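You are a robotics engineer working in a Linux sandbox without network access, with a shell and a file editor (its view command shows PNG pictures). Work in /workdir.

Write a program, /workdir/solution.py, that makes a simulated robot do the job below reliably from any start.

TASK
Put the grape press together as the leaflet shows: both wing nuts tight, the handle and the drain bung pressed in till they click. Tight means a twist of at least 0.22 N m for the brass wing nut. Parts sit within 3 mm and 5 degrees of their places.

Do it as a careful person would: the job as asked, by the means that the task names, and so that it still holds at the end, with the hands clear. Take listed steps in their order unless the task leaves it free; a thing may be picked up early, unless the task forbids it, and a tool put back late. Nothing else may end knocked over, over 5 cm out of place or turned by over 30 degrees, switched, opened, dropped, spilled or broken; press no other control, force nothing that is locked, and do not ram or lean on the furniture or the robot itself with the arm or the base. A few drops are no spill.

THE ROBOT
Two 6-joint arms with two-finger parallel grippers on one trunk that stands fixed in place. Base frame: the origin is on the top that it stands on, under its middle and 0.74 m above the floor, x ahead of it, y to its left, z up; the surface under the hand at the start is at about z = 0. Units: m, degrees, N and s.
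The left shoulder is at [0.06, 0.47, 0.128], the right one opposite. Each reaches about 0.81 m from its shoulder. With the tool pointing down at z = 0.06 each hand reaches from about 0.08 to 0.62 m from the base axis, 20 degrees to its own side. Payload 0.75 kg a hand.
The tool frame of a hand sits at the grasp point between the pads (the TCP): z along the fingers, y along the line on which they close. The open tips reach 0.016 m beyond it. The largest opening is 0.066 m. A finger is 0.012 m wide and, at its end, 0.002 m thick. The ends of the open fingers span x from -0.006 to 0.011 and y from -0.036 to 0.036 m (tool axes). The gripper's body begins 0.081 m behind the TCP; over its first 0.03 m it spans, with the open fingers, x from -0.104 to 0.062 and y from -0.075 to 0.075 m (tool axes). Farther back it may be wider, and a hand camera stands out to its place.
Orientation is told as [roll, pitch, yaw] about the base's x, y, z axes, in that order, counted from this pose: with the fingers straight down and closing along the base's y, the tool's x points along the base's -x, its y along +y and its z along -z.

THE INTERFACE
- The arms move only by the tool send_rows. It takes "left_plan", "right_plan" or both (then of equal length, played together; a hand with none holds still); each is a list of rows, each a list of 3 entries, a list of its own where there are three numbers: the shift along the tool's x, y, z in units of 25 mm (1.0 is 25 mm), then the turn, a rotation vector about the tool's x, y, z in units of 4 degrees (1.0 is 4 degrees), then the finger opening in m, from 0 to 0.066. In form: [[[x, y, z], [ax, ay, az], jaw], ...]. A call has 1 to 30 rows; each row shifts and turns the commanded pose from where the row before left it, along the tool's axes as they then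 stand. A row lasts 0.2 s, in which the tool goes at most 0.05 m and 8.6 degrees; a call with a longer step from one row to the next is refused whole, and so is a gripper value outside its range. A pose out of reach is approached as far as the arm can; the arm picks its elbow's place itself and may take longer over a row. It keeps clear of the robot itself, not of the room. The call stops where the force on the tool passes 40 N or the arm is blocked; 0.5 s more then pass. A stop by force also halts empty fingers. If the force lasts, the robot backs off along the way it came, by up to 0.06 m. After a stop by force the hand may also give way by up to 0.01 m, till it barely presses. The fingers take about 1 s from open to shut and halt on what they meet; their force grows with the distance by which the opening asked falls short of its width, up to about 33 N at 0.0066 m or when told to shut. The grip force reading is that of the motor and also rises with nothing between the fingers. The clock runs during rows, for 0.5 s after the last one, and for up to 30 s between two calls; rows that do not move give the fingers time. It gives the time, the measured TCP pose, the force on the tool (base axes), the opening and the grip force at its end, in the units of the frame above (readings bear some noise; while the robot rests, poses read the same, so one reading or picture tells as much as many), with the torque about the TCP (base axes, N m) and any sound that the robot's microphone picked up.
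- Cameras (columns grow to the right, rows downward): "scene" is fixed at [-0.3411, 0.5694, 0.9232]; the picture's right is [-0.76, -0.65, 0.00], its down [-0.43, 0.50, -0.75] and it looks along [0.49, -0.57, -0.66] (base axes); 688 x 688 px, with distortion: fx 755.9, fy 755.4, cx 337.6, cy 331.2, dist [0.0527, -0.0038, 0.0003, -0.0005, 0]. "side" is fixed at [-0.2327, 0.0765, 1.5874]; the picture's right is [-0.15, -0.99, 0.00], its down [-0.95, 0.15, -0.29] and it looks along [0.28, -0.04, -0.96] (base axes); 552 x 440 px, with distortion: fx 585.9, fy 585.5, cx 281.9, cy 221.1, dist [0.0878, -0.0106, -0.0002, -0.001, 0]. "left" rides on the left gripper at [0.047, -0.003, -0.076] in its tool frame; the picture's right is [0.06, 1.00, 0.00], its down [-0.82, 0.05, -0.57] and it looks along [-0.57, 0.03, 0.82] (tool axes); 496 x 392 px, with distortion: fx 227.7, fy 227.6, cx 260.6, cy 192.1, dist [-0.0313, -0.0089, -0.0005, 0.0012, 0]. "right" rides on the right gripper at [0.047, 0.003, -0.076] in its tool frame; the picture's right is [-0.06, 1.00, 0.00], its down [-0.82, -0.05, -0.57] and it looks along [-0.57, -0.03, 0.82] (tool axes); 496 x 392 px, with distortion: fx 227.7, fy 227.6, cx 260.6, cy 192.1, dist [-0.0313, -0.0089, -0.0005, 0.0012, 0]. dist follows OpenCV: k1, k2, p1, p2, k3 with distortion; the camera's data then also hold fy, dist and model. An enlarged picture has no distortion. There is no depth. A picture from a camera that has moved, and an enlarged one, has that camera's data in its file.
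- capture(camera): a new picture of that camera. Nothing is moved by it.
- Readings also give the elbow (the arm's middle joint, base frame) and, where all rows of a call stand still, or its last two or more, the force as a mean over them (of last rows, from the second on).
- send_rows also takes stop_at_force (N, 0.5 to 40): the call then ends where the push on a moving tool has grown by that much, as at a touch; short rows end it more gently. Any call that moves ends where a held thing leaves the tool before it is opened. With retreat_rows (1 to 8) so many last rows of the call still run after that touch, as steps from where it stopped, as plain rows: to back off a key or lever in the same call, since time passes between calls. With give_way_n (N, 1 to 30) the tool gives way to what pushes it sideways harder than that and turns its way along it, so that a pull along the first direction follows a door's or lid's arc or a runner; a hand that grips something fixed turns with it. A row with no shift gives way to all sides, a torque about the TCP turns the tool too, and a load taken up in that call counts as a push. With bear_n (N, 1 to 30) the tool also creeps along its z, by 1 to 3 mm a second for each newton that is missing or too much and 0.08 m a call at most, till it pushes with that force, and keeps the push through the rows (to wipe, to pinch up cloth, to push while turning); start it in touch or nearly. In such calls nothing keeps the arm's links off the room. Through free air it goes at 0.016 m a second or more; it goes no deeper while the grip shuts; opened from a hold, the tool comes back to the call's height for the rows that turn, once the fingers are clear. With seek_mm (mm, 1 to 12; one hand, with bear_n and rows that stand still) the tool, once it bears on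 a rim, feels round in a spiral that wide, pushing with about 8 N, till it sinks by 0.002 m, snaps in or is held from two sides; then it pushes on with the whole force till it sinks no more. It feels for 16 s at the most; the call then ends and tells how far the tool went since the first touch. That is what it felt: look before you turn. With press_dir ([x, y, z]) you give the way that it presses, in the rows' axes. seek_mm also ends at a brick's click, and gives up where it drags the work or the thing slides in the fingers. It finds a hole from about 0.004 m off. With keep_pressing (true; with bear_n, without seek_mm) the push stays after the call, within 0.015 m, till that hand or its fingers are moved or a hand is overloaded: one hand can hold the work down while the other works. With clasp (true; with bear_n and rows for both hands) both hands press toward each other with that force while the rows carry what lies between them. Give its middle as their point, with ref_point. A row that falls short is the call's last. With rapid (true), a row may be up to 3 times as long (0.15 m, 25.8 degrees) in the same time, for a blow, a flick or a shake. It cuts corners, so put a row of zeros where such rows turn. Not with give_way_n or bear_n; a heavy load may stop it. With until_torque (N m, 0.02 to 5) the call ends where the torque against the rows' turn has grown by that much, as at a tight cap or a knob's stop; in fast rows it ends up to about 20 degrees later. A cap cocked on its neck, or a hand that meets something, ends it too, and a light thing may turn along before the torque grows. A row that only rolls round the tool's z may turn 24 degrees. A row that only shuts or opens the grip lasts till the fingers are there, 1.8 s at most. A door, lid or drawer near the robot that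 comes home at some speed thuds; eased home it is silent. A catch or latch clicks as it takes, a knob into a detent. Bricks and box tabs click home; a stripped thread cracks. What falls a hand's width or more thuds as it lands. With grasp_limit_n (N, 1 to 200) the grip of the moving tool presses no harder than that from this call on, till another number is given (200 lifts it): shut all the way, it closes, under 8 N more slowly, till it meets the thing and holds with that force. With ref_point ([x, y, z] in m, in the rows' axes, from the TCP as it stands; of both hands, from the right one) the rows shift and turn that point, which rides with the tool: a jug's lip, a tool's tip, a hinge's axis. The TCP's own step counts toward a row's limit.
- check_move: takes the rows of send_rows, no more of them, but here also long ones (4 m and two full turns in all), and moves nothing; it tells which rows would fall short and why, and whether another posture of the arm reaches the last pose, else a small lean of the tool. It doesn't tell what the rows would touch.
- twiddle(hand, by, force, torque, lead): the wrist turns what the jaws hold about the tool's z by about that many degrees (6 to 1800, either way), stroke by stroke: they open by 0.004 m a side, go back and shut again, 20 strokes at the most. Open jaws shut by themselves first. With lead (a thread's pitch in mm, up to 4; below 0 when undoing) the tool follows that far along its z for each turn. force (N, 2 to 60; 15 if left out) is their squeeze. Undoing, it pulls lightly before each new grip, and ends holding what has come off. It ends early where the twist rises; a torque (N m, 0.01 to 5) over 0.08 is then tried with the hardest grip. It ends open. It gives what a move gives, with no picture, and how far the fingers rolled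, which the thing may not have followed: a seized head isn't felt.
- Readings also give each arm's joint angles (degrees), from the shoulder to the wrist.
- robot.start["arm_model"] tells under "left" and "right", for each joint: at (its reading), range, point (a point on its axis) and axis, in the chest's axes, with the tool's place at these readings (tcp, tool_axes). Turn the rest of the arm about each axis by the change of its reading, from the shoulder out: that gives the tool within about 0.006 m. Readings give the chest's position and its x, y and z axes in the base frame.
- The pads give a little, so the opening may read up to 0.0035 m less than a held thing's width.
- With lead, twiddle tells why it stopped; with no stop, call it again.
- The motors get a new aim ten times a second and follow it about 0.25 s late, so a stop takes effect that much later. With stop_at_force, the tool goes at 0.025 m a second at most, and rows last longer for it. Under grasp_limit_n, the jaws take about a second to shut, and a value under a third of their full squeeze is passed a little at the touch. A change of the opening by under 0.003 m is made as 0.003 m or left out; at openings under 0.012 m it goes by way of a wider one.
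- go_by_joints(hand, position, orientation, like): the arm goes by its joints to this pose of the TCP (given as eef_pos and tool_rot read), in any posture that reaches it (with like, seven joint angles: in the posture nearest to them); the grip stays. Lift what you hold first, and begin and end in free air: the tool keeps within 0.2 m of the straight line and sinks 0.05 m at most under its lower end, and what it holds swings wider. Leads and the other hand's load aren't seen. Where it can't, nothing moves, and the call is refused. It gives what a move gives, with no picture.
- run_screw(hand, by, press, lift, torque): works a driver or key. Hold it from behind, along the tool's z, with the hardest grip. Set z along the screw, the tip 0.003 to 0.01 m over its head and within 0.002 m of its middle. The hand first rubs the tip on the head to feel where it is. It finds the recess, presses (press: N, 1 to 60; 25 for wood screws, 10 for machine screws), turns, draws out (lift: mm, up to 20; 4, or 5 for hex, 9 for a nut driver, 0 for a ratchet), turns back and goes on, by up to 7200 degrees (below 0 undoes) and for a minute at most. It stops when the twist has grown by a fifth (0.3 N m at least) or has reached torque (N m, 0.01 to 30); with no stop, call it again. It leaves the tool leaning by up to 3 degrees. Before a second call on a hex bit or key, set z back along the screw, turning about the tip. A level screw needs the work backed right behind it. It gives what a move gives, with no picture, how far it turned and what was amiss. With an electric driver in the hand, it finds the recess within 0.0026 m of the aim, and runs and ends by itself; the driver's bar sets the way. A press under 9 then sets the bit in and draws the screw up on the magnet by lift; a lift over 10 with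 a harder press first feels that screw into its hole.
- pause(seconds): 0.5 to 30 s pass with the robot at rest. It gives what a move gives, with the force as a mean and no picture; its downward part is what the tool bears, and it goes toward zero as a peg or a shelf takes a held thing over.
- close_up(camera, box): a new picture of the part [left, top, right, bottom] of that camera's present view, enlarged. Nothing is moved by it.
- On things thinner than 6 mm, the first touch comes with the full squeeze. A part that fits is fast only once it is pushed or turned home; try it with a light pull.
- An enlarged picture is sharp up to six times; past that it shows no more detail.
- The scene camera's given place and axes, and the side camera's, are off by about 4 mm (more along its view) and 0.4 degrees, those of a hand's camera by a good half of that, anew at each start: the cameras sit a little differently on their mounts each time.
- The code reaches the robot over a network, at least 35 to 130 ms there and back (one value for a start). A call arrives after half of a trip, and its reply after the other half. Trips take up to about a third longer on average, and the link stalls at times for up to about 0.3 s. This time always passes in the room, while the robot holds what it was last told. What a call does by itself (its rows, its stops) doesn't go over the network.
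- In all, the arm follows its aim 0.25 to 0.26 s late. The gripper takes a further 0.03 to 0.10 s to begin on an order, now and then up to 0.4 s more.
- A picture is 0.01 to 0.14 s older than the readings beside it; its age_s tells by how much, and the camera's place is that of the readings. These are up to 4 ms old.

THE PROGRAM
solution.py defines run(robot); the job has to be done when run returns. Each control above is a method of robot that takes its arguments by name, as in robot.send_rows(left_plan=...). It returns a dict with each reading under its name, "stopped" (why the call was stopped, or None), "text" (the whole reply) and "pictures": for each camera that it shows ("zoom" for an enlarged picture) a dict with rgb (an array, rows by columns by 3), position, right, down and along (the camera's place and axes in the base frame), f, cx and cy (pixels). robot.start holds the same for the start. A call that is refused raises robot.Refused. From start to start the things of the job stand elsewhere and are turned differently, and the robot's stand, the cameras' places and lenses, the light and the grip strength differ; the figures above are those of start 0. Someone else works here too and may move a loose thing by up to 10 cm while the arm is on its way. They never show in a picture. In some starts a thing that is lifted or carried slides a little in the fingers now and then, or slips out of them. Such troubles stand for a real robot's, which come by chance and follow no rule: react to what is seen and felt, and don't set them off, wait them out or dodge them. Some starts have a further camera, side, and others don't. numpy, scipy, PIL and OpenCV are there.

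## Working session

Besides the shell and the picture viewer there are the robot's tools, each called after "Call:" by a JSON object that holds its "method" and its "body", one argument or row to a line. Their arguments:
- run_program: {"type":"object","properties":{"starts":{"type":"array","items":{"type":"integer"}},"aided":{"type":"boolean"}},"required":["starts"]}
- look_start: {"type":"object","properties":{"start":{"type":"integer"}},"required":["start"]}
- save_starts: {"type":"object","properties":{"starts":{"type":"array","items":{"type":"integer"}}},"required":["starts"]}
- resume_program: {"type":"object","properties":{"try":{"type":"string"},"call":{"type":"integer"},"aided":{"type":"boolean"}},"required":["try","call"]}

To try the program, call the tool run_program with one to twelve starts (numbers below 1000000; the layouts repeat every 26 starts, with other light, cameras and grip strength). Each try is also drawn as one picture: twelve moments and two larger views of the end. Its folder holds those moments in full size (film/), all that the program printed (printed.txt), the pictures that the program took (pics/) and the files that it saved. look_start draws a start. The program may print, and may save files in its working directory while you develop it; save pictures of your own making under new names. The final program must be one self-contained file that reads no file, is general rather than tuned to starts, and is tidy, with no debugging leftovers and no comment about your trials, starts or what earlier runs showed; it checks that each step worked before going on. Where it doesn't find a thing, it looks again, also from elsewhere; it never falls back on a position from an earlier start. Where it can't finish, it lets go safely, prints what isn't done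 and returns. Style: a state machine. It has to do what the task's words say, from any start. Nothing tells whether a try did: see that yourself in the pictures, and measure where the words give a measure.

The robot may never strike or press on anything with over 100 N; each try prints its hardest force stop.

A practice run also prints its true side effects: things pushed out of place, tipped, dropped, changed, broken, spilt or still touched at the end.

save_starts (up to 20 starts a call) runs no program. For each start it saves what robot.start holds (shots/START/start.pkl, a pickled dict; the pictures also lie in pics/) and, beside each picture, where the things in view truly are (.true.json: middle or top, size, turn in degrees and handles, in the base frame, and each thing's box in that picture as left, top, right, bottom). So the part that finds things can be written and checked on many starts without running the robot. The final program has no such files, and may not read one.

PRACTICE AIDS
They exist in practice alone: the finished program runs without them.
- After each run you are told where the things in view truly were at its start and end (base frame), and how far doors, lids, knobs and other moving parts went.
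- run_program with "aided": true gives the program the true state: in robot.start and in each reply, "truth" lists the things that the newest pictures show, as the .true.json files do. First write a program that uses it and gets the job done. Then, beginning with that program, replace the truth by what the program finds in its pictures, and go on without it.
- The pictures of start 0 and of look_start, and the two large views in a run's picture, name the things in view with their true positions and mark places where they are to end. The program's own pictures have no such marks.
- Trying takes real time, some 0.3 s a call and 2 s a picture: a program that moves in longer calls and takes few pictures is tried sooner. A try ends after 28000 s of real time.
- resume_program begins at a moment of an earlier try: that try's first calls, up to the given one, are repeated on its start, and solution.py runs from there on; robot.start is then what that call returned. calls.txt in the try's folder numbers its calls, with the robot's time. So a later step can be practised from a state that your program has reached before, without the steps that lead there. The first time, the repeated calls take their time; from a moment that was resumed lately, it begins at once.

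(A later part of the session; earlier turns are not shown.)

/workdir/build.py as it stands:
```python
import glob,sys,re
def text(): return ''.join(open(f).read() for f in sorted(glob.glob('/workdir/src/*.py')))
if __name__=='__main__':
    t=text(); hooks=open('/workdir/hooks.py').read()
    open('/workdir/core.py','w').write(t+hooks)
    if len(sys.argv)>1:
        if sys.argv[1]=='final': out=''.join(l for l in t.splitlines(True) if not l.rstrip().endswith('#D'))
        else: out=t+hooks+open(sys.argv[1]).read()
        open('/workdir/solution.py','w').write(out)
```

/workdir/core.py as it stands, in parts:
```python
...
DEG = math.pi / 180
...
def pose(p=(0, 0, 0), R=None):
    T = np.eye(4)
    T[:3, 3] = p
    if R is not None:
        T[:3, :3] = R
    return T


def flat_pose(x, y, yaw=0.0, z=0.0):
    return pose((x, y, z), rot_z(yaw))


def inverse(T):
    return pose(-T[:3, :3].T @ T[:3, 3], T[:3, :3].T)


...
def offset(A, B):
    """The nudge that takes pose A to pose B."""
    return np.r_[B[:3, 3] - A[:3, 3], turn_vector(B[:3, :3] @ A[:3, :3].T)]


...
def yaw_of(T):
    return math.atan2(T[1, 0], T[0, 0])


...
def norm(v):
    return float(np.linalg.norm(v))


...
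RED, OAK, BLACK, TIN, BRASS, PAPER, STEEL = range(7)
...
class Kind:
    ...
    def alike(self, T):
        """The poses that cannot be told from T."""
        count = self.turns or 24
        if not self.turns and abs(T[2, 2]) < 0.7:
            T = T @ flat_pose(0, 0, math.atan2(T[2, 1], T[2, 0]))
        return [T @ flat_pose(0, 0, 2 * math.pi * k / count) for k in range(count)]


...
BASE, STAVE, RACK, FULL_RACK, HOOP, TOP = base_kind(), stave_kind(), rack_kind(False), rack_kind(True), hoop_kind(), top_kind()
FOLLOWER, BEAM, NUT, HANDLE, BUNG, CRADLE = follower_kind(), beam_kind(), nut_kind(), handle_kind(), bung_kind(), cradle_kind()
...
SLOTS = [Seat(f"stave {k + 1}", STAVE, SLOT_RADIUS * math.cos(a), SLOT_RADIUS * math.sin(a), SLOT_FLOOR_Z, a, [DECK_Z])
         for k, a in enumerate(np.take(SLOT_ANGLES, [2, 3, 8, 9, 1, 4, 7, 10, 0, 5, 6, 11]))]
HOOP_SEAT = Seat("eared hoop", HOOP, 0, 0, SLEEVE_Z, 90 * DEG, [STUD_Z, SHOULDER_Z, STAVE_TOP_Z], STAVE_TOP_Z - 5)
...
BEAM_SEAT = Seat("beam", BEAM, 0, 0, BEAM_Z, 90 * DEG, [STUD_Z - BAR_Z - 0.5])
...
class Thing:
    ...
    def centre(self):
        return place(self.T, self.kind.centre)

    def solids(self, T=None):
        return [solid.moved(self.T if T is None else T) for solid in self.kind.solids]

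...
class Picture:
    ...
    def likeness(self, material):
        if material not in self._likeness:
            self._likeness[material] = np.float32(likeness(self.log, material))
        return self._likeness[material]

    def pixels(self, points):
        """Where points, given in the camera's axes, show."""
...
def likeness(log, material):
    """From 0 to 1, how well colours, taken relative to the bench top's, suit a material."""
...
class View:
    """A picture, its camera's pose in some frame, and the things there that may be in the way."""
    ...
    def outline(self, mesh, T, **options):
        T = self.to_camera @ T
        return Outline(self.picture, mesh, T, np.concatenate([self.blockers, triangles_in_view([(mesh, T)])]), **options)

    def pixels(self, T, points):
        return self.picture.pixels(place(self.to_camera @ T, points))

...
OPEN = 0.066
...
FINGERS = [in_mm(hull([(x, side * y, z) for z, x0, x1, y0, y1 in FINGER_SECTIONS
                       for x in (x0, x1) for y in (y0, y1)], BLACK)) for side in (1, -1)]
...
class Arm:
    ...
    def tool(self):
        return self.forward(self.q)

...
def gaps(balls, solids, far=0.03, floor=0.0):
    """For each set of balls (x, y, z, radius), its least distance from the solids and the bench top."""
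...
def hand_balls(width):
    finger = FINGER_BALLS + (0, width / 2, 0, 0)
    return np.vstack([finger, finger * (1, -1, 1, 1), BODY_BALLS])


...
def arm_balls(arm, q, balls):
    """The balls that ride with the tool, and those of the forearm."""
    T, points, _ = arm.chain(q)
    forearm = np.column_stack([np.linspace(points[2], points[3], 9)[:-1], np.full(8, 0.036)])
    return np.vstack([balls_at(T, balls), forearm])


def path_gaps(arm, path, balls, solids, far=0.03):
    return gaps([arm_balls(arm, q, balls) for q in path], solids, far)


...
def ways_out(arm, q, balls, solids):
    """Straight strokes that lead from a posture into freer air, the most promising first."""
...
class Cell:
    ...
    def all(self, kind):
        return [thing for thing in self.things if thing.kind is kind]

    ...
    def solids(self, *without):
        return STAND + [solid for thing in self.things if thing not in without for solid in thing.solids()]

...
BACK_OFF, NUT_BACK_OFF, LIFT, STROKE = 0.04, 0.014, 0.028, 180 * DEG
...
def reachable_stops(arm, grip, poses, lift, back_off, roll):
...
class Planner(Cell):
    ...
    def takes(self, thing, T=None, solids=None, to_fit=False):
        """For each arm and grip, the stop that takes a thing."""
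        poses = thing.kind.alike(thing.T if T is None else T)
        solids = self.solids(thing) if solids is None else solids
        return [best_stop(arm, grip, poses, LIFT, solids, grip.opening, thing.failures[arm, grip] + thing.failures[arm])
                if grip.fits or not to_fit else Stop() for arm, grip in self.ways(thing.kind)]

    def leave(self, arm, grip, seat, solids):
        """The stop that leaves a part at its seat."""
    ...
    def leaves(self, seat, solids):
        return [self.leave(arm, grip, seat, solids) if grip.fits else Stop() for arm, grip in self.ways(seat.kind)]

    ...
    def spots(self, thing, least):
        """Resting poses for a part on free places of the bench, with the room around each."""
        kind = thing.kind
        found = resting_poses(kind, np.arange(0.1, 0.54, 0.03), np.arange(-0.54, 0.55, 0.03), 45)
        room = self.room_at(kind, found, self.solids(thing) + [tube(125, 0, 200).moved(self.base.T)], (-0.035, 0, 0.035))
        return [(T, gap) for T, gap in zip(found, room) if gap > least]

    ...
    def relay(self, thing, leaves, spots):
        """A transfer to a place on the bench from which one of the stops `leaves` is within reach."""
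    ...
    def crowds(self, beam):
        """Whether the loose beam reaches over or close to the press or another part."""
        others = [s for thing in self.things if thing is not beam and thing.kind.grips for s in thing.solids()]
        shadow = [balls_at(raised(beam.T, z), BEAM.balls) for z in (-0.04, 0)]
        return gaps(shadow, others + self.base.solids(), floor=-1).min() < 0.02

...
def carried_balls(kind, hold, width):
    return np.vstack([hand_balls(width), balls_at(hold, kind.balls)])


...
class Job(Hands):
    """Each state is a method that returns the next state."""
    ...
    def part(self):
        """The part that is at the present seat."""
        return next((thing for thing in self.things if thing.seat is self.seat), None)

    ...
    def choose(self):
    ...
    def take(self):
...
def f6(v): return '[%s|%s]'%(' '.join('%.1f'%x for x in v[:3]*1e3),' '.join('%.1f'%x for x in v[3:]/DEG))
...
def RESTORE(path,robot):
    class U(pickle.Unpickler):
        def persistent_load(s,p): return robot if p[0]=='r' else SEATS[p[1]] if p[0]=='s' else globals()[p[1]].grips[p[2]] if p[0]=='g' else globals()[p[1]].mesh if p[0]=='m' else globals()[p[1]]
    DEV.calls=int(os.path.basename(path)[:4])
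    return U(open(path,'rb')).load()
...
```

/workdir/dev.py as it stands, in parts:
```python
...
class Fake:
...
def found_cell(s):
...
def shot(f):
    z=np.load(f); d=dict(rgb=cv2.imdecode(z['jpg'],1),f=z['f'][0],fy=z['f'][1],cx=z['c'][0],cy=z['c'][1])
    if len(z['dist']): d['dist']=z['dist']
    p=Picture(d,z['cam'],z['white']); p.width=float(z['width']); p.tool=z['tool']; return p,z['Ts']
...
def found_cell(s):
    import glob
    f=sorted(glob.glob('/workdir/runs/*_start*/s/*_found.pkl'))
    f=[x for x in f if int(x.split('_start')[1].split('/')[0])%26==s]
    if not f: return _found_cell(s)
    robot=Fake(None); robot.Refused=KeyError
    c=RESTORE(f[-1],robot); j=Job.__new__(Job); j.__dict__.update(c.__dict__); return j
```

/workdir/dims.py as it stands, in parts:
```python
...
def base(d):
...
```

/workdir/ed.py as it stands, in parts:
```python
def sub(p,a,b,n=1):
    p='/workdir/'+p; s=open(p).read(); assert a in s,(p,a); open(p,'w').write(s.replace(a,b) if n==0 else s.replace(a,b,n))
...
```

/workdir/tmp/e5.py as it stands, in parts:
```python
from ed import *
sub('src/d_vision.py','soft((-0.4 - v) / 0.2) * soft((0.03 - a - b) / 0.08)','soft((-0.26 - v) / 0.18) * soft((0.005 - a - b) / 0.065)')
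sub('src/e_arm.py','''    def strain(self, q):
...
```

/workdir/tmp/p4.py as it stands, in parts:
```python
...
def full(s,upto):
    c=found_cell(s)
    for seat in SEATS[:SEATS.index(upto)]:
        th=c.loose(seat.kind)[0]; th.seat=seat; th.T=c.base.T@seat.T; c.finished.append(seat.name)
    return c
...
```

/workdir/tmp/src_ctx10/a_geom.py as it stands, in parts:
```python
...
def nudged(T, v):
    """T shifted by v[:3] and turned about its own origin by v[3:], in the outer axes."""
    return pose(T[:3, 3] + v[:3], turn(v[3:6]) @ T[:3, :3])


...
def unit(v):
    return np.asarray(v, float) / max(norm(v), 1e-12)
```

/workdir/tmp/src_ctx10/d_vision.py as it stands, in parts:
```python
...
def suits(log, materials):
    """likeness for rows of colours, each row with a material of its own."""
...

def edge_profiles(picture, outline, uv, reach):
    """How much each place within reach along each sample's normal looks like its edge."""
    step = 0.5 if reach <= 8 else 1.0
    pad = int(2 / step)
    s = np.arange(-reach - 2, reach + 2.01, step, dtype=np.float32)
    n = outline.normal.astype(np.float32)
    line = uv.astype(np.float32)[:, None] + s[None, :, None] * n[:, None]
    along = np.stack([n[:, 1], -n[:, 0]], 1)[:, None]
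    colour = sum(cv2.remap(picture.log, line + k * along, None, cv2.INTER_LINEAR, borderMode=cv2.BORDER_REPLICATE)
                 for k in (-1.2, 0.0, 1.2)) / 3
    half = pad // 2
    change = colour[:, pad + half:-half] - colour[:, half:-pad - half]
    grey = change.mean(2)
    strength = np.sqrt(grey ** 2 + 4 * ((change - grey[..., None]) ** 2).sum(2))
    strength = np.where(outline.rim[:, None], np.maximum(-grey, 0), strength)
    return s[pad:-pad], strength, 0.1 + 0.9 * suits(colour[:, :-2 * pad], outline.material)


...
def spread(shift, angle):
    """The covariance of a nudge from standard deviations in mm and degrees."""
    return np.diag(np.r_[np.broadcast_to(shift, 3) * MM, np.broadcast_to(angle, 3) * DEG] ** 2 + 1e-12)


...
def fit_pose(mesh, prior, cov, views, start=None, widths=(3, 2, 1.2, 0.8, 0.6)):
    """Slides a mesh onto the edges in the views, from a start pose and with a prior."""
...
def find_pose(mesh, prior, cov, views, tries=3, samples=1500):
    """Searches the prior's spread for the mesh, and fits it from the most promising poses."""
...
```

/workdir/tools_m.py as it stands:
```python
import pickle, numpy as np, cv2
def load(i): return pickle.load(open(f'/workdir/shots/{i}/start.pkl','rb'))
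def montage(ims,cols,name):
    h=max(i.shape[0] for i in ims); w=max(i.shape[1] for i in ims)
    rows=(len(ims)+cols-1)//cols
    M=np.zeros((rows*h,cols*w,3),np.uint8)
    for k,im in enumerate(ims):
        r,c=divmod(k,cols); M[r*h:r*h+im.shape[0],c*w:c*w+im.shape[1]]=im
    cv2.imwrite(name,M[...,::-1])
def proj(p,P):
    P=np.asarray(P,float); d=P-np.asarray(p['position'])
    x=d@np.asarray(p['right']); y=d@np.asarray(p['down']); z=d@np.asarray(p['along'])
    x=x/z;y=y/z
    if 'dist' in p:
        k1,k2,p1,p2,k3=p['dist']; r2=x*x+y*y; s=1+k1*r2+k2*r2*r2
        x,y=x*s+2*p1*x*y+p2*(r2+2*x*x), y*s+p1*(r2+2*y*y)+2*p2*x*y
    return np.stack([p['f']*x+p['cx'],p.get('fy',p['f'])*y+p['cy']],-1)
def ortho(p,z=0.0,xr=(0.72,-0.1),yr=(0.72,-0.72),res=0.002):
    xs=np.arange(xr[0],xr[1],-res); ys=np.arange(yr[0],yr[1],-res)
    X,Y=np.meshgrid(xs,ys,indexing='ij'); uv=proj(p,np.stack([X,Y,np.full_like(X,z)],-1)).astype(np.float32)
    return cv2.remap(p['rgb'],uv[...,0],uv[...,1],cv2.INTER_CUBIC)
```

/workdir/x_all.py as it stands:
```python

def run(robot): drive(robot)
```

```bash
cd /workdir; sed -n '80,200p' dev.py; cat tmp/p3.py; cat > tmp/g5.py <<'E'
from dev import *
for s in range(26):
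    try: c=found_cell(s)
    except Exception as e: print(s,'--'); continue
    o=[]
    for t in c.things:
        for a in c.arms:
            d=t.centre[:2]-a.shoulder[:2]
            if t.kind.grips and t.kind is not STAVE and norm(d)<0.2: o.append('%s r=%.0f az=%.0f'%(t.kind.name,norm(d)*1e3,math.degrees(math.atan2(d[1],d[0]))))
        if t.kind.grips and t.kind is not STAVE and norm(t.centre[:2])<0.13: o.append('%s pole %.0f'%(t.kind.name,norm(t.centre[:2])*1e3))
    print(s,'y0 %.2f'%c.base.T[1,3],o)
E
./py tmp/g5.py
```

```text
def shots(pat):
    import glob; return [shot(f) for f in sorted(glob.glob('/workdir/runs/'+pat+'.npz'))]
def run_cell(run):
    """the state saved after look in a run, with the survey pictures rebuilt from pics/"""
    import glob,json,core
    from PIL import Image
    f=sorted(glob.glob(f'/workdir/runs/{run}/s/*_found.pkl'))[0]; n=int(os.path.basename(f)[:4])
    robot=Fake(None); robot.Refused=KeyError
    c=RESTORE(f,robot); pics=[]
    for p in sorted(glob.glob(f'/workdir/runs/{run}/pics/*.png')):
        k,cam=os.path.basename(p)[:-4].split('_')[:2]
        if not 11<int(k)<=n or cam=='zoom': continue
        d=json.load(open(p[:-4]+'.json')); d['rgb']=np.array(Image.open(p).convert('RGB'))
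        a=next((a for a in c.arms if a.hand==cam),None)
        pic=Picture(d,white=a.white if a else None)
        if a:
            T=pic.camera@inverse(a.nominal_mount); o=a.offsets; a.offsets=o*0
            pic.arm,pic.width=a,0.066; pic.reading=max(a.postures(T) or [a.solve(T,a.reading)],key=lambda q:q[4]); a.offsets=o
        pics.append(pic)
    return c,pics
_found_cell=found_cell
def found_cell(s):
    import glob
    f=sorted(glob.glob('/workdir/runs/*_start*/s/*_found.pkl'))
    f=[x for x in f if int(x.split('_start')[1].split('/')[0])%26==s]
    if not f: return _found_cell(s)
    robot=Fake(None); robot.Refused=KeyError
    c=RESTORE(f[-1],robot); j=Job.__new__(Job); j.__dict__.update(c.__dict__); return j
from dev import *
import core,time
for s in [int(a) for a in sys.argv[1:]] or LAY:
    c=found_cell(s); t=time.time(); out=[]
    while c.open_seats() and len(out)<30:
        t0=time.time()
        try: c.choose()
        except Setback as e:
            out.append('FAIL '+str(e)); th=c.plan.thing; th.seat=c.seat; th.T=c.base.T@c.seat.T; c.finished.append(c.seat); continue
        p=c.plan; p.thing.T=p.rest if p.rest is not None else raised(p.leave.T,-c.seat.slide); p.thing.seat=c.seat if p.rest is None else None
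        if p.rest is not None: out.append('[relay %s %s%d %.1f (%.2f,%.2f) %.0fs]'%(p.thing.kind.name,p.arm.hand[0],p.thing.kind.grips.index(p.grip),p.cost,*p.leave.T[:2,3],time.time()-t0))
        else:
            c.finished.append(c.seat)
            if c.seat.kind is not STAVE or p.cost>3.5: out.append('%s %s%d %.1f'%(c.seat.name[:4],p.arm.hand[0],p.thing.kind.grips.index(p.grip),p.cost))
    print(s,'%.0fs'%(time.time()-t),' | '.join(out),flush=True)
0 y0 -0.11 ['wing nut r=182 az=-33']
1 y0 0.00 ['follower r=197 az=-22', 'wing nut r=146 az=100']
2 y0 -0.10 []
3 y0 -0.10 []
4 y0 0.00 ['handle r=189 az=-88', 'bung r=129 az=76']
5 y0 -0.10 ['bung r=148 az=-31']
6 y0 -0.16 ['bung r=191 az=11']
7 y0 -0.05 []
8 y0 -0.10 ['wing nut r=169 az=-51', 'bung r=193 az=-27']
9 y0 0.10 ['wing nut pole 108', 'wing nut r=194 az=99']
10 y0 -0.10 ['beam r=174 az=-64', 'follower r=180 az=-44', 'wing nut r=173 az=74']
11 y0 0.00 []
12 y0 -0.10 ['wing nut r=133 az=71']
13 y0 -0.05 ['wing nut r=131 az=40', 'bung r=138 az=-22']
14 y0 0.00 ['handle r=158 az=-7']
15 y0 -0.05 []
16 y0 0.10 []
17 y0 -0.00 []
18 y0 -0.01 ['bung r=195 az=95']
19 y0 0.10 ['wing nut r=184 az=68']
20 y0 0.10 ['beam r=178 az=41', 'wing nut pole 102', 'bung r=182 az=63']
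21 y0 0.11 ['wing nut pole 98', 'bung pole 113']
22 y0 0.10 ['wing nut r=198 az=82']
23 y0 0.10 ['wing nut r=171 az=67']
24 --
25 --
```

```bash
cd /workdir
cat > tmp/c5.py <<'E'
from dev import *
import glob
for name,kind,mat in (('eared_hoop',HOOP,BLACK),('handle',HANDLE,BLACK),('wing_nut',NUT,BRASS),('top_hoop',TOP,TIN)):
  print(name)
  for run in sorted(glob.glob('/workdir/runs/044_*')+glob.glob('/workdir/runs/036_*')):
    C=[]
    for f in sorted(glob.glob(run+'/v/*hold_%s.npz'%name))[:4]+sorted(glob.glob(run+'/v/*refit_%s.npz'%name))[:2]:
        p,Ts=shot(f); v=View(p,p.camera,[(m,p.tool@pose((0,s*p.width/2,0))) for m,s in zip(FINGERS,(1,-1))])
        o=v.outline(kind.mesh,Ts[0],spacing=3.)
        k=(o.material==mat)&o.border
        if k.sum()<5: continue
        uv=(v.pixels(Ts[0],o.points)-2.5*o.normal)[k].astype(np.float32)
        C.append(cv2.remap(p.log,uv[None],None,cv2.INTER_LINEAR)[0])
    if not C: continue
    C=np.vstack(C); a,b,vv=C[:,0]-C[:,1],C[:,1]-C[:,2],C[:,1]
    print(run[-11:],'a',np.percentile(a,[15,50,85]),'b',np.percentile(b,[15,50,85]),'a+b',np.percentile(a+b,[15,50,85]),'v',np.percentile(vv,[15,50,85]),'like %.2f'%likeness(C,mat).mean())
E
./py tmp/c5.py | head -36
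```

```text
eared_hoop
036_start27 a [-0.05 -0.02  0.07] b [-0.13 -0.07  0.  ] a+b [-0.18 -0.08  0.06] v [-0.97 -0.71 -0.31] like 0.62
036_start29 a [-0.04  0.    0.2 ] b [-0.09 -0.06  0.04] a+b [-0.13 -0.04  0.24] v [-0.98 -0.7  -0.37] like 0.58
036_start32 a [-0.04 -0.01  0.13] b [-0.1  -0.07  0.  ] a+b [-0.13 -0.08  0.1 ] v [-0.88 -0.66 -0.5 ] like 0.71
036_start34 a [-0.04  0.01  0.17] b [-0.09 -0.05  0.04] a+b [-0.12 -0.04  0.18] v [-1.33 -1.   -0.47] like 0.60
036_start39 a [-0.07 -0.03  0.23] b [-0.13 -0.08  0.14] a+b [-0.2  -0.11  0.53] v [-1.12 -0.61 -0.01] like 0.53
036_start43 a [-0.06 -0.01  0.09] b [-0.12 -0.06  0.02] a+b [-0.18 -0.06  0.09] v [-0.86 -0.54 -0.15] like 0.47
044_start53 a [-0.05 -0.    0.01] b [-0.12 -0.01  0.01] a+b [-0.17 -0.01  0.02] v [-0.69 -0.16  0.27] like 0.33
044_start56 a [-0.05 -0.01  0.08] b [-0.14 -0.08 -0.  ] a+b [-0.19 -0.09  0.06] v [-0.75 -0.49 -0.09] like 0.49
044_start57 a [-0.03  0.01  0.19] b [-0.09 -0.05  0.04] a+b [-0.12 -0.03  0.32] v [-1.36 -0.99 -0.55] like 0.59
044_start58 a [-0.04 -0.    0.16] b [-0.1  -0.06  0.  ] a+b [-0.13 -0.06  0.12] v [-0.85 -0.63 -0.46] like 0.67
044_start61 a [-0.05 -0.02  0.03] b [-0.11 -0.07  0.  ] a+b [-0.15 -0.1   0.03] v [-0.58 -0.32 -0.1 ] like 0.47
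044_start64 a [-0.05 -0.    1.12] b [-0.11 -0.06  0.01] a+b [-0.16 -0.05  1.1 ] v [-1.04 -0.83 -0.64] like 0.53
044_start68 a [-0.05 -0.01  0.07] b [-0.12 -0.07  0.  ] a+b [-0.17 -0.08  0.05] v [-0.81 -0.54 -0.14] like 0.53
handle
036_start27 a [-0.04 -0.02  0.03] b [-0.1  -0.06 -0.01] a+b [-0.14 -0.07  0.03] v [-1.17 -0.83 -0.4 ] like 0.68
036_start29 a [-0.04 -0.01  0.05] b [-0.1  -0.06  0.01] a+b [-0.13 -0.07  0.04] v [-1.15 -0.65 -0.09] like 0.54
036_start34 a [-0.04 -0.01  0.03] b [-0.1  -0.06 -0.01] a+b [-0.13 -0.07 -0.  ] v [-1.18 -0.79 -0.51] like 0.73
036_start43 a [-0.05 -0.02  0.01] b [-0.1  -0.06 -0.01] a+b [-0.14 -0.09 -0.01] v [-0.97 -0.64 -0.35] like 0.69
044_start52 a [-0.04 -0.01  0.04] b [-0.1  -0.06 -0.  ] a+b [-0.13 -0.06  0.02] v [-1.09 -0.66 -0.21] like 0.59
044_start53 a [-0.04 -0.02  0.01] b [-0.1  -0.06 -0.02] a+b [-0.13 -0.08 -0.01] v [-0.99 -0.69 -0.32] like 0.71
044_start56 a [-0.05 -0.01  0.03] b [-0.11 -0.07 -0.01] a+b [-0.15 -0.08  0.01] v [-0.98 -0.59 -0.13] like 0.62
044_start57 a [-0.05 -0.02  0.02] b [-0.12 -0.07 -0.01] a+b [-0.17 -0.08  0.  ] v [-1.19 -0.61 -0.08] like 0.56
044_start58 a [-0.04 -0.01  0.03] b [-0.11 -0.06 -0.02] a+b [-0.15 -0.07 -0.  ] v [-1.27 -0.74 -0.44] like 0.72
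044_start61 a [-0.04 -0.02  0.02] b [-0.09 -0.05  0.01] a+b [-0.13 -0.07  0.02] v [-0.81 -0.51 -0.16] like 0.58
044_start64 a [-0.05 -0.02  0.03] b [-0.11 -0.07 -0.01] a+b [-0.15 -0.09  0.02] v [-1.   -0.7  -0.54] like 0.75
044_start68 a [-0.05 -0.02  0.01] b [-0.11 -0.07 -0.01] a+b [-0.16 -0.09 -0.  ] v [-1.02 -0.64 -0.38] like 0.72
wing_nut
036_start27 a [0.12 0.18 0.24] b [0.28 0.58 0.79] a+b [0.42 0.78 1.01] v [-0.91 -0.48 -0.12] like 0.73
036_start29 a [0.12 0.17 0.4 ] b [0.26 0.47 0.69] a+b [0.49 0.69 1.08] v [-1.09 -0.37  0.17] like 0.57
036_start32 a [0.14 0.19 0.54] b [0.37 0.59 0.72] a+b [0.58 0.84 1.27] v [-1.15 -0.46 -0.17] like 0.61
036_start34 a [0.08 0.16 0.21] b [0.19 0.58 0.74] a+b [0.27 0.76 0.94] v [-0.68 -0.32  0.07] like 0.62
036_start43 a [0.13 0.18 0.51] b [0.22 0.52 0.7 ] a+b [0.49 0.79 1.13] v [-1.04 -0.53 -0.15] like 0.58
044_start52 a [-0.1   0.18  0.29] b [0.08 0.53 0.74] a+b [-0.01  0.75  1.05] v [-0.84 -0.34  0.54] like 0.59
044_start53 a [0.1  0.18 0.25] b [0.23 0.53 0.74] a+b [0.35 0.76 0.96] v [-0.8  -0.35  0.09] like 0.66
044_start56 a [0.12 0.19 0.29] b [0.31 0.62 0.73] a+b [0.5  0.83 0.98] v [-0.58 -0.23  0.01] like 0.74
```

```bash
cd /workdir; python3 - <<'E'
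from ed import *
sub('src/d_vision.py','''    return s[pad:-pad], strength, 0.1 + 0.9 * suits(colour[:, :-2 * pad], outline.material)''',
'''    least = GLOSS[outline.material][:, None]
    return s[pad:-pad], strength, least + (1 - least) * suits(colour[:, :-2 * pad], outline.material)''')
sub('src/d_vision.py','''def edge_profiles(''','''GLOSS = np.full(8, 0.1)      # what an edge counts for where its colour is off, as in a highlight
GLOSS[[BLACK, BRASS]] = 0.5, 0.3


def edge_profiles(''')
E
grep -n 'RED.*OAK' src/b_mesh.py src/a_geom.py; python3 build.py x_all.py; cat > tmp/c6.py <<'E'
from dev import *
import glob,core
rng=np.random.default_rng(1)
for name,kind in (('eared_hoop',HOOP),('wing_nut',NUT)):
  R=[]
  for run in sorted(glob.glob('/workdir/runs/044_*')):
    if 'start64' in run: continue
    robot=Fake(None); robot.Refused=KeyError; c=RESTORE(glob.glob(run+'/s/*found.pkl')[0],robot)
    fs=sorted(glob.glob(run+'/v/*hold_%s.npz'%name))[:3]+sorted(glob.glob(run+'/v/*refit_%s.npz'%name))[:4]
    for f in fs:
        p,Ts=shot(f); bl=[(m,p.tool@pose((0,s*p.width/2,0))) for m,s in zip(FINGERS,(1,-1))]+[(BASE.mesh,c.base.T)]+[(STAVE.mesh,c.base.T@s.T) for s in SLOTS]
        v=View(p,p.camera,bl); row=[]
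        wrong=[nudged(Ts[0],np.r_[unit(rng.normal(size=3)*(1,1,.3))*.025,0,0,rng.normal()*.5]) for _ in range(2)]
        for g in ((.1,.1),(.5,.3),(.7,.5)):
            core.GLOSS[[BLACK,BRASS]]=g
            row+=[fit_pose(kind.mesh,Ts[0],spread(1.5,1.5),[v]).share,max(find_pose(kind.mesh,T,spread(3,3),[v],2,500).share for T in wrong)]
        R.append(row)
  R=np.array(R); print(name,len(R)); print(np.percentile(R,[0,10,25,50,75,90,100],axis=0))
E
./py tmp/c6.py
```

```text
src/b_mesh.py:4:RED, OAK, BLACK, TIN, BRASS, PAPER, STEEL = range(7)
eared_hoop 34
[[0.   0.01 0.01 0.02 0.02 0.02]
 [0.28 0.04 0.44 0.11 0.52 0.12]
 [0.34 0.07 0.47 0.12 0.54 0.16]
 [0.45 0.08 0.55 0.15 0.6  0.2 ]
 [0.49 0.14 0.58 0.18 0.63 0.23]
 [0.59 0.23 0.65 0.26 0.67 0.29]
 [0.65 0.35 0.73 0.43 0.77 0.43]]
wing_nut 49
[[0.01 0.01 0.04 0.04 0.07 0.06]
 [0.33 0.03 0.43 0.08 0.53 0.12]
 [0.57 0.11 0.63 0.12 0.7  0.14]
 [0.61 0.15 0.66 0.16 0.72 0.19]
 [0.68 0.22 0.72 0.23 0.75 0.25]
 [0.77 0.25 0.8  0.25 0.83 0.28]
 [0.87 0.33 0.88 0.33 0.9  0.43]]
```

```bash
cd /workdir; sed -i 's/^GLOSS\[\[BLACK, BRASS\]\] = 0.5, 0.3/GLOSS[[BLACK, BRASS]] = 0.7, 0.5/; s/GLOSS = np.full(8, 0.1)  /GLOSS = np.full(7, 0.1)  /' src/d_vision.py; sed -n '1,105p' src/g_find.py; grep -n 'def \|^class' src/a_geom.py src/b_mesh.py
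```

```text
# ---------------------------------------------------------------- finding things on the bench

CELL = 0.004
BENCH = np.array([(-0.075, -0.76), (0.66, 0.76)])


def seen_from_above(mesh, rest):
    """A mesh at rest as small masks, one for each material and height: +1 on it, -0.7 around it."""
    tri = place(rest, mesh.corners)[mesh.faces]
    reach = math.ceil(np.hypot(tri[..., 0], tri[..., 1]).max() / CELL) + 4
    x, y = (np.mgrid[-reach:reach + 1, -reach:reach + 1] + 0.01) * CELL
    top, material = np.full(x.shape, -1.0), np.zeros(x.shape, int)
    for corners, made_of in zip(tri, mesh.material):
        a, b, c = corners
        area = (b[0] - a[0]) * (c[1] - a[1]) - (b[1] - a[1]) * (c[0] - a[0])
        if area > 1e-9:
            w = [((u[0] - x) * (v[1] - y) - (u[1] - y) * (v[0] - x)) / area for u, v in ((b, c), (c, a), (a, b))]
            z = w[0] * a[2] + w[1] * b[2] + w[2] * c[2]
            hit = (np.minimum.reduce(w) >= 0) & (z > top)
            top[hit], material[hit] = z[hit], made_of
    away, nearest = distance_transform_edt(top < 0, return_indices=True)
    storey = max(0.012, top.max() / 8)
    level, material = np.round(top / storey)[tuple(nearest)], material[tuple(nearest)]
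    inside, around = (away == 0) & (material != STEEL), (away > 1.5) & (away < 3.2)
    weight = inside / inside.sum() - 0.7 * around / around.sum()
    groups = {(m, h) for m, h in zip(material[inside].tolist(), level[inside].tolist())}
    return [(m, h * storey, np.float32(weight * ((material == m) & (level == h)))) for m, h in sorted(groups)]


class Survey:
    """Colour maps of a part of the bench, put together from several views, and the things that they show."""

    def __init__(self, views, area=BENCH):
        low, high = np.maximum(area[0], BENCH[0]), np.minimum(area[1], BENCH[1])
        self.grid = np.stack(np.meshgrid(*map(np.arange, low, high, (CELL, CELL)), indexing="ij"), -1)
        self.views = views
        self.masks = [np.ones(view.picture.size[::-1], np.float32) for view in views]

    def explain(self, mesh, T):
        """Leaves the pixels of a known thing out of the maps."""
        for view, mask in zip(self.views, self.masks):
            tri = triangles_in_view([(mesh, view.to_camera @ T)])
            tri = tri[(tri[..., 2] > 0.02).all(1)]
            shape = np.zeros(mask.shape, np.uint8)
            for corners in np.round(view.picture.pixels(tri)).astype(np.int32):
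                cv2.fillConvexPoly(shape, corners, 1)
            reach = 1 + 2 * math.ceil(min(2 * MM * view.scale(T[:3, 3]), 12))
            mask[cv2.dilate(shape, np.ones((reach, reach))) > 0] = 0

    def layer(self, material, z):
        points = np.concatenate([self.grid, np.full(self.grid.shape[:2] + (1,), z)], 2)
        total, count = 0.0, 0.02
        for view, mask in zip(self.views, self.masks):
            uv, weight = view.sight(points)
            fresh = cv2.remap(mask, uv, None, cv2.INTER_NEAREST)
            total = total + weight * fresh * cv2.remap(view.picture.likeness(material), uv, None, cv2.INTER_LINEAR)
            count = count + weight * (0.1 + 0.9 * fresh)
        return np.float32(total / count)

    def places(self, kind, rest, count):
        """The best few (score, pose) pairs for a kind of thing in one of its resting poses."""
        period = 2 * math.pi / max(1, kind.turns if rest[2, 2] > 0.9 else 1)
        steps = 1 if rest[2, 2] > 0.9 and not kind.turns else math.ceil(period * max(kind.radius, 0.02) / 0.012)
        yaws = np.arange(-24, 25, 4) * DEG if kind is LEAFLET else np.arange(steps) * period / steps
        masks, scores = [(self.layer(material, z), mask) for material, z, mask in seen_from_above(kind.mesh, rest)], []
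        size = len(masks[0][1])
        for yaw in yaws:
            M = cv2.getRotationMatrix2D(((size - 1) / 2,) * 2, yaw / DEG, 1)
            scores.append(sum(cv2.filter2D(layer, -1, cv2.warpAffine(mask, M, (size, size)),
                                           borderType=cv2.BORDER_REPLICATE) for layer, mask in masks))
        best, which, found = np.max(scores, 0), np.argmax(scores, 0), []
        for _ in range(count):
            cell = np.unravel_index(np.argmax(best), best.shape)
            found.append((float(best[cell]), flat_pose(*self.grid[cell], yaws[which[cell]]) @ rest))
            best[np.linalg.norm(self.grid - self.grid[cell], axis=2) < max(0.025, 0.6 * kind.radius)] = -1
        return found

    def check(self, kind, T, looks=3):
        """Fits the edges of a thing in the views that show it best; gives the share found and the pose."""
        points = place(T, kind.balls[None, ::3, :3])
        weights = [view.sight(points)[1].mean() for view in self.views]
        views = [self.views[k] for k in np.argsort(weights)[::-1][:looks] if weights[k] > 0]
        doubt = max(4, 40 * kind.radius)
        cov = about(spread((doubt, doubt, 0.5), (0.3, 0.3, max(2, 0.3 / kind.radius))), T[:3, 3] - place(T, kind.centre))
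        starts = [T] if T[2, 2] > 0.9 else [T, spun(T, place(T, kind.centre), math.pi)]
        results = [(0.0, T)]
        for start in starts if views else ():
            fits = [find_pose(kind.mesh, start, cov, [view], 1, 400) for view in views]
            shares = np.array([fit.share * min(1.0, fit.count / 25) for fit in fits])
            nudge = shares ** 3 @ [offset(start, fit.T) for fit in fits] / max((shares ** 3).sum(), 1e-9)
            results.append((float(shares.mean()), nudged(start, nudge)))
        return max(results, key=lambda result: result[0])

    def find(self, kind, tries=5):
        """The likeliest places of a thing, best first, each as a score from 0 to 1 and a pose."""
        seeds = sorted((seed for rest in kind.rests for seed in self.places(kind, rest, tries)), key=lambda seed: -seed[0])
        found = [(0.0, None)]
        for score, T in seeds[:tries]:
            if score > max(0.15, 0.7 * seeds[0][0]):
                share, T = self.check(kind, T)
                found.append((math.sqrt(score * max(share, 0.1)), T))
        return sorted(found, key=lambda pair: -pair[0])


src/a_geom.py:28:def rot_x(a):
src/a_geom.py:33:def rot_y(a):
src/a_geom.py:38:def rot_z(a):
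src/a_geom.py:43:def turn(w):
src/a_geom.py:53:def turn_vector(R):
src/a_geom.py:57:def pose(p=(0, 0, 0), R=None):
src/a_geom.py:65:def flat_pose(x, y, yaw=0.0, z=0.0):
src/a_geom.py:69:def inverse(T):
src/a_geom.py:73:def place(T, points):
src/a_geom.py:77:def nudged(T, v):
src/a_geom.py:82:def offset(A, B):
src/a_geom.py:87:def shifted(T, d):
src/a_geom.py:91:def raised(T, dz):
src/a_geom.py:95:def spun(T, point, angle):
src/a_geom.py:100:def yaw_of(T):
src/a_geom.py:104:def tilt_of(T):
src/a_geom.py:108:def wrap(a, period=2 * math.pi):
src/a_geom.py:112:def norm(v):
src/a_geom.py:116:def unit(v):
src/b_mesh.py:7:class Mesh:
src/b_mesh.py:14:    def __init__(self, corners, faces, material, edges=None, normals=None, rim=None, edge_material=None):
src/b_mesh.py:24:    def _find_edges(self):
src/b_mesh.py:34:    def moved(self, p=(0, 0, 0), R=np.eye(3)):
src/b_mesh.py:39:def joined(*meshes):
src/b_mesh.py:50:def hull(points, material):
src/b_mesh.py:60:def loft(rings, material, closed=False):
src/b_mesh.py:76:def circle(r, z, n=24, phase=0.0):
src/b_mesh.py:81:def oblong(x, y, z, bevel=0.0):
src/b_mesh.py:90:def lathe(profile, material, n=24, closed=False, phase=0.0):
src/b_mesh.py:94:def block(x, y, z0, z1, material, bevel=0.0):
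src/b_mesh.py:102:def hole(ring, material):
src/b_mesh.py:109:def in_mm(*meshes):
src/b_mesh.py:116:class Solid:
src/b_mesh.py:119:    def __init__(self, T, half, bore=None):
src/b_mesh.py:124:    def moved(self, T):
src/b_mesh.py:127:    def distance(self, points):
src/b_mesh.py:138:def box(x, y, z0, z1, at=(0, 0)):
src/b_mesh.py:143:def tube(radius, z0, z1, bore=0.0, at=(0, 0)):
```

```bash
cd /workdir; python3 build.py x_all.py; cat >> dev.py <<'E'
def state(run,pat):
    import glob
    robot=Fake(None); robot.Refused=KeyError
    c=RESTORE(sorted(glob.glob(f'/workdir/runs/{run.replace(".","_start")}/s/{pat}*.pkl'))[0],robot); j=Job.__new__(Job); j.__dict__.update(c.__dict__); return j
E
cat > tmp/h1.py <<'E'
from dev import *
import time
for run in ('044.52','044.64'):
    c=found_cell(int(run[4:])%26) if run=='044.64' else state(run,'0447')
    if run=='044.64':
        for t,s in zip(c.all(STAVE),SLOTS): t.seat=s; t.T=c.base.T@s.T
        c.all(BEAM)[0].T=flat_pose(0.1,-0.03,0)
    c.finished=list(SLOTS); c.setbacks=0; c.attempts.clear()
    for t in c.things: t.failures.clear()
    c.choose(); p=c.plan; arm=p.arm; print(run,p.thing.kind.name,arm.hand,p.cost,p.rest is None,p.take.lifted/DEG,p.leave.lifted/DEG)
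    balls=carried_balls(p.thing.kind,inverse(p.grip.T),p.grip.width); S=c.solids(p.thing)
    print('gaps',path_gaps(arm,[p.take.at,p.take.lifted,p.leave.lifted],balls,S)*1e3,[len(ways_out(arm,q,balls,S)) for q in (p.take.lifted,p.leave.lifted)])
    for t in c.things:
        g=path_gaps(arm,[p.take.at,p.take.lifted],balls,t.solids())
        if t is not p.thing and g.min()<0.02 and g[1]<0.02: print(t.kind.name,t.centre,g*1e3)
c=state('044.56','0399'); part=c.all(HOOP)[0]; print(f6(offset(c.base.T@HOOP_SEAT.T,part.T)))
for arm in c.arms:
  for k,g in enumerate(HOOP.presses):
    for T in HOOP.alike(part.T):
        for st in reachable_stops(arm,g,[T],LIFT,BACK_OFF,0):
            sw=[arm_balls(arm,q,hand_balls(0)) for q in (st.at,st.back,st.lifted)]
            w=min(c.things,key=lambda t: 1 if t is part else gaps(sw,t.solids()).min())
            print(arm.hand,k,(T@g.T)[:3,3],'%.1f'%st.cost,gaps(sw,c.solids(part))*1e3,w.kind.name)
E
./py tmp/h1.py
```

```text
044.52 eared hoop left 0.2111587027547115 False [-42.97  32.16  76.99   0.19  70.77 -49.63] [ -12.65    8.04  115.31    0.     56.65 -102.65]
gaps [-0.21 -5.09 28.  ] [0, 46]
beam [0.38 0.07 0.05] [-0.21 -5.09]
044.64 eared hoop left 4.4184289166397095 True [ -55.38   16.79  114.64   61.3    39.24 -101.91] [-78.46  28.44  60.71  41.42  83.39 -81.31]
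gaps [-0.16 27.84 12.81] [36, 33]
[0.0 0.2 5.9|4.9 -1.1 0.4]
left 0 [0.31 0.11 0.1 ] 3.4 [-3.1  17.05 -3.1 ] base
left 1 [0.3  0.11 0.11] 0.2 [-5.86 11.17 -5.86] base
left 2 [0.29 0.1  0.11] 0.0 [-5.2  11.66 -5.2 ] base
left 2 [0.29 0.1  0.11] 1.9 [-5.2  11.66 -5.2 ] base
left 3 [0.28 0.1  0.11] 0.0 [-2.59 16.52 -2.59] base
left 3 [0.28 0.1  0.11] 1.6 [-2.59 16.52 -2.59] base
left 4 [0.28 0.1  0.11] 0.0 [-0.94 21.08 -0.94] base
left 4 [0.28 0.1  0.11] 1.3 [-0.94 21.08 -0.94] base
left 5 [0.29 0.12 0.1 ] 0.0 [ 0.71 26.45  0.71] base
left 5 [0.29 0.12 0.1 ] 1.5 [ 0.71 26.45  0.71] base
left 6 [0.29 0.12 0.11] 0.0 [ 0.09 20.12  0.09] base
left 6 [0.29 0.12 0.11] 2.2 [ 0.09 20.12  0.09] base
left 7 [ 0.3  -0.1   0.09] 0.3 [-5.87 -6.12 -5.75] base
left 8 [ 0.3  -0.1   0.09] 0.0 [-6.64 -5.37 -5.51] stave
left 8 [ 0.3  -0.1   0.09] 3.5 [-6.64 -5.37 -5.51] stave
left 9 [ 0.3  -0.1   0.09] 0.0 [-6.65 -6.   -5.26] stave
left 9 [ 0.3  -0.1   0.09] 2.2 [-6.65 -6.   -5.26] stave
left 10 [0.28 0.11 0.1 ] 0.0 [-1.18 20.46 -1.18] base
left 10 [0.28 0.11 0.1 ] 1.3 [-1.18 20.46 -1.18] base
left 11 [0.28 0.1  0.1 ] 0.0 [-3.67 14.65 -3.67] base
left 11 [0.28 0.1  0.1 ] 1.7 [-3.67 14.65 -3.67] base
left 12 [0.3  0.1  0.11] 0.0 [-5.69  8.22 -5.1 ] base
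left 13 [0.3  0.11 0.11] 0.7 [-4.98 13.05 -4.98] base
left 14 [0.3  0.11 0.11] 3.7 [-2.75 17.69 -2.75] base
left 15 [ 0.3  -0.1   0.09] 0.0 [-18.92  -8.1   -5.38] stave
left 15 [ 0.3  -0.1   0.09] 2.2 [-18.92  -8.1   -5.38] stave
left 16 [ 0.3  -0.1   0.09] 0.0 [-17.17  -5.07  -5.45] base
left 16 [ 0.3  -0.1   0.09] 4.7 [-17.17  -5.07  -5.45] base
left 17 [0.29 0.11 0.11] 0.0 [-0.07 16.87 -0.07] base
left 17 [0.29 0.11 0.11] 2.8 [-0.07 16.87 -0.07] base
left 18 [0.29 0.11 0.11] 0.0 [ 0.34 22.16  0.34] base
left 18 [0.29 0.11 0.11] 2.0 [ 0.34 22.16  0.34] base
left 19 [0.29 0.11 0.11] 0.0 [ 0.86 27.13  0.86] base
left 19 [0.29 0.11 0.11] 1.4 [ 0.86 27.13  0.86] base
right 0 [ 0.28 -0.11  0.08] 0.0 [ 2.4  22.07  2.4 ] base
right 0 [ 0.28 -0.11  0.08] 1.1 [ 2.4  22.07  2.4 ] base
right 1 [ 0.29 -0.11  0.09] 0.0 [-0.02 17.37 -0.02] base
right 1 [ 0.29 -0.11  0.09] 1.6 [-0.02 17.37 -0.02] base
right 2 [ 0.3  -0.11  0.09] 0.0 [-2.57 14.48 -2.57] base
right 2 [ 0.3  -0.11  0.09] 4.1 [-2.57 14.48 -2.57] base
right 3 [0.28 0.1  0.11] 3.0 [-2.59 16.52 -2.59] base
right 3 [0.28 0.1  0.11] 4.7 [-2.59 16.52 -2.59] base
right 3 [ 0.3  -0.11  0.09] 0.0 [ 0.91 18.45  0.91] base
right 4 [0.28 0.1  0.11] 1.7 [-0.94 21.08 -0.94] base
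right 4 [0.28 0.1  0.11] 3.1 [-0.94 21.08 -0.94] base
right 4 [ 0.31 -0.11  0.09] 0.4 [ 2.7  22.28  2.7 ] base
right 5 [ 0.3  -0.12  0.08] 0.2 [ 3.71 30.    3.71] base
right 5 [ 0.3  -0.12  0.08] 0.7 [ 3.71 30.    3.71] base
right 6 [ 0.3  -0.12  0.09] 0.0 [ 2.94 28.56  2.94] base
right 6 [ 0.3  -0.12  0.09] 1.4 [ 2.94 28.56  2.94] base
right 7 [0.29 0.1  0.11] 0.0 [-6.56  0.29 -6.56] base
right 7 [0.29 0.1  0.11] 2.8 [-6.56  0.29 -6.56] base
right 7 [ 0.3  -0.1   0.09] 0.0 [-5.87 -6.12 -5.75] base
right 8 [0.29 0.1  0.11] 0.0 [-6.53 -2.54 -6.17] stave
right 8 [0.29 0.1  0.11] 2.0 [-6.53 -2.54 -6.17] stave
right 8 [ 0.3  -0.1   0.09] 2.3 [-6.64 -5.37 -5.51] stave
right 9 [0.29 0.1  0.1 ] 0.0 [-6.42 -4.42 -6.32] stave
right 9 [0.29 0.1  0.1 ] 1.4 [-6.42 -4.42 -6.32] stave
right 10 [0.28 0.11 0.1 ] 1.7 [-1.18 20.46 -1.18] base
right 10 [0.28 0.11 0.1 ] 3.1 [-1.18 20.46 -1.18] base
right 10 [ 0.31 -0.11  0.08] 0.2 [ 2.44 21.75  2.44] base
right 11 [0.28 0.1  0.1 ] 3.4 [-3.67 14.65 -3.67] base
right 11 [ 0.31 -0.11  0.09] 0.0 [-0.32 16.96 -0.32] base
right 12 [ 0.29 -0.11  0.09] 0.0 [-1.95 15.12 -1.95] base
right 12 [ 0.29 -0.11  0.09] 1.8 [-1.95 15.12 -1.95] base
right 13 [ 0.29 -0.11  0.09] 0.0 [ 1.01 18.84  1.01] base
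right 13 [ 0.29 -0.11  0.09] 1.4 [ 1.01 18.84  1.01] base
right 14 [ 0.29 -0.11  0.09] 0.0 [ 2.65 22.59  2.65] base
right 14 [ 0.29 -0.11  0.09] 1.1 [ 2.65 22.59  2.65] base
right 15 [0.29 0.09 0.1 ] 0.0 [-27.21 -20.57 -12.64] stave
right 15 [0.29 0.09 0.1 ] 1.4 [-27.21 -20.57 -12.64] stave
right 16 [0.29 0.09 0.1 ] 0.0 [-11.07  -7.77  -6.26] stave
right 16 [0.29 0.09 0.1 ] 2.2 [-11.07  -7.77  -6.26] stave
right 16 [ 0.3  -0.1   0.09] 0.8 [-17.17  -5.07  -5.45] base
right 17 [ 0.3  -0.11  0.09] 0.0 [ 2.69 25.53  2.69] base
right 17 [ 0.3  -0.11  0.09] 1.8 [ 2.69 25.53  2.69] base
right 18 [ 0.3  -0.12  0.09] 0.0 [ 3.23 30.    3.23] base
right 18 [ 0.3  -0.12  0.09] 1.2 [ 3.23 30.    3.23] base
right 19 [ 0.3  -0.12  0.09] 0.2 [ 3.86 30.    3.86] base
right 19 [ 0.3  -0.12  0.09] 0.7 [ 3.86 30.    3.86] base
```

```bash
cd /workdir; ./lg 044_start52 200 | grep -E 'found|== ' | head -4; cat > tmp/h2.py <<'E'
from dev import *
import time
c=state('044.52','*found'); b=c.all(BEAM)[0]; print(b.T[:3,3],yaw_of(b.T)/DEG,c.crowds(b))
print([round(s.cost,1) for s in c.takes(b)])
print([round(s.cost,1) for s in c.leaves(BEAM_SEAT,c.solids(b))])
print(len(c.spots(b,0.025)))
t=time.time(); p,cost=c.relay(b,c.leaves(BEAM_SEAT,c.solids(b)),c.spots(b,0.025)); print(p and p.rest[:3,3],cost,time.time()-t)
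E
./py tmp/h2.py; cat tmp/shares.py | head -20
```

```text
68 140 found [('base', [0.298, -0.105, 0.0]), ('leaflet', [0.558, -0.007, 0.101]), ('rack', [0.119, 0.099, 0.014]), ('rack', [0.221, -0.352, 0.014]), ('beam', [0.381, 0.066, 0.046]), ('follower', [0.4
68 140 == stave 1 right grip 11 1.20 [0.14 0.15 0.01] [ 0.31 -0.05  0.01]
90 197 == stave 2 right grip 3 0.37 [ 0.24 -0.3   0.01] [ 0.28 -0.05  0.01]
109 238 == stave 3 right grip 10 1.90 [0.14 0.1  0.01] [ 0.28 -0.16  0.01]
[ 0.38  0.07 -0.  ] 97.64841523479505 True
[0.3, 4.1, 0.7, 0.0, 0.0, 0.0, 2.2, 1000.0, 2.8, 0.7, np.float64(1.5), 1000.0, 1000.0, 1000.0, 1000.0, 1000.0, 1000.0, 1000.0, 1000.0, 1000.0, 1000.0, 1000.0, 1000.0, 1000.0, 1000.0, 1000.0]
[1000.0, 1000.0, 1000.0, 1000.0, 1000.0, 1000.0, 1000.0, 1000.0, 1000.0, 1000.0, 1000.0, 1000.0, 1000.0, 1000.0, 1000.0, 1000.0, 1000.0, 1000.0, 1000.0, 1.0, 2.8, 1.2, 0.2, 0.0, 0.0, 0.0]
255
None 1000.0 7.341257095336914
import re,sys,glob,collections,numpy as np
D=collections.defaultdict(list)
for run in sys.argv[1:]:
  for f in glob.glob(f'/workdir/runs/{run}*/log.txt'):
    for l in open(f):
        m=re.match(r'\d+ \d+ (refit|hold) ([a-z ]+) \[(.*)\] ([\d.]+) (\d+)',l)
        if m: D[m[1],m[2]].append((float(m[4]),int(m[5])))
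for k,v in sorted(D.items()):
    v=np.array(v); print(k,len(v),'share',np.percentile(v[:,0],[0,5,25,50,75,100]).round(2),'count',np.percentile(v[:,1],[0,5,50]).round())
```

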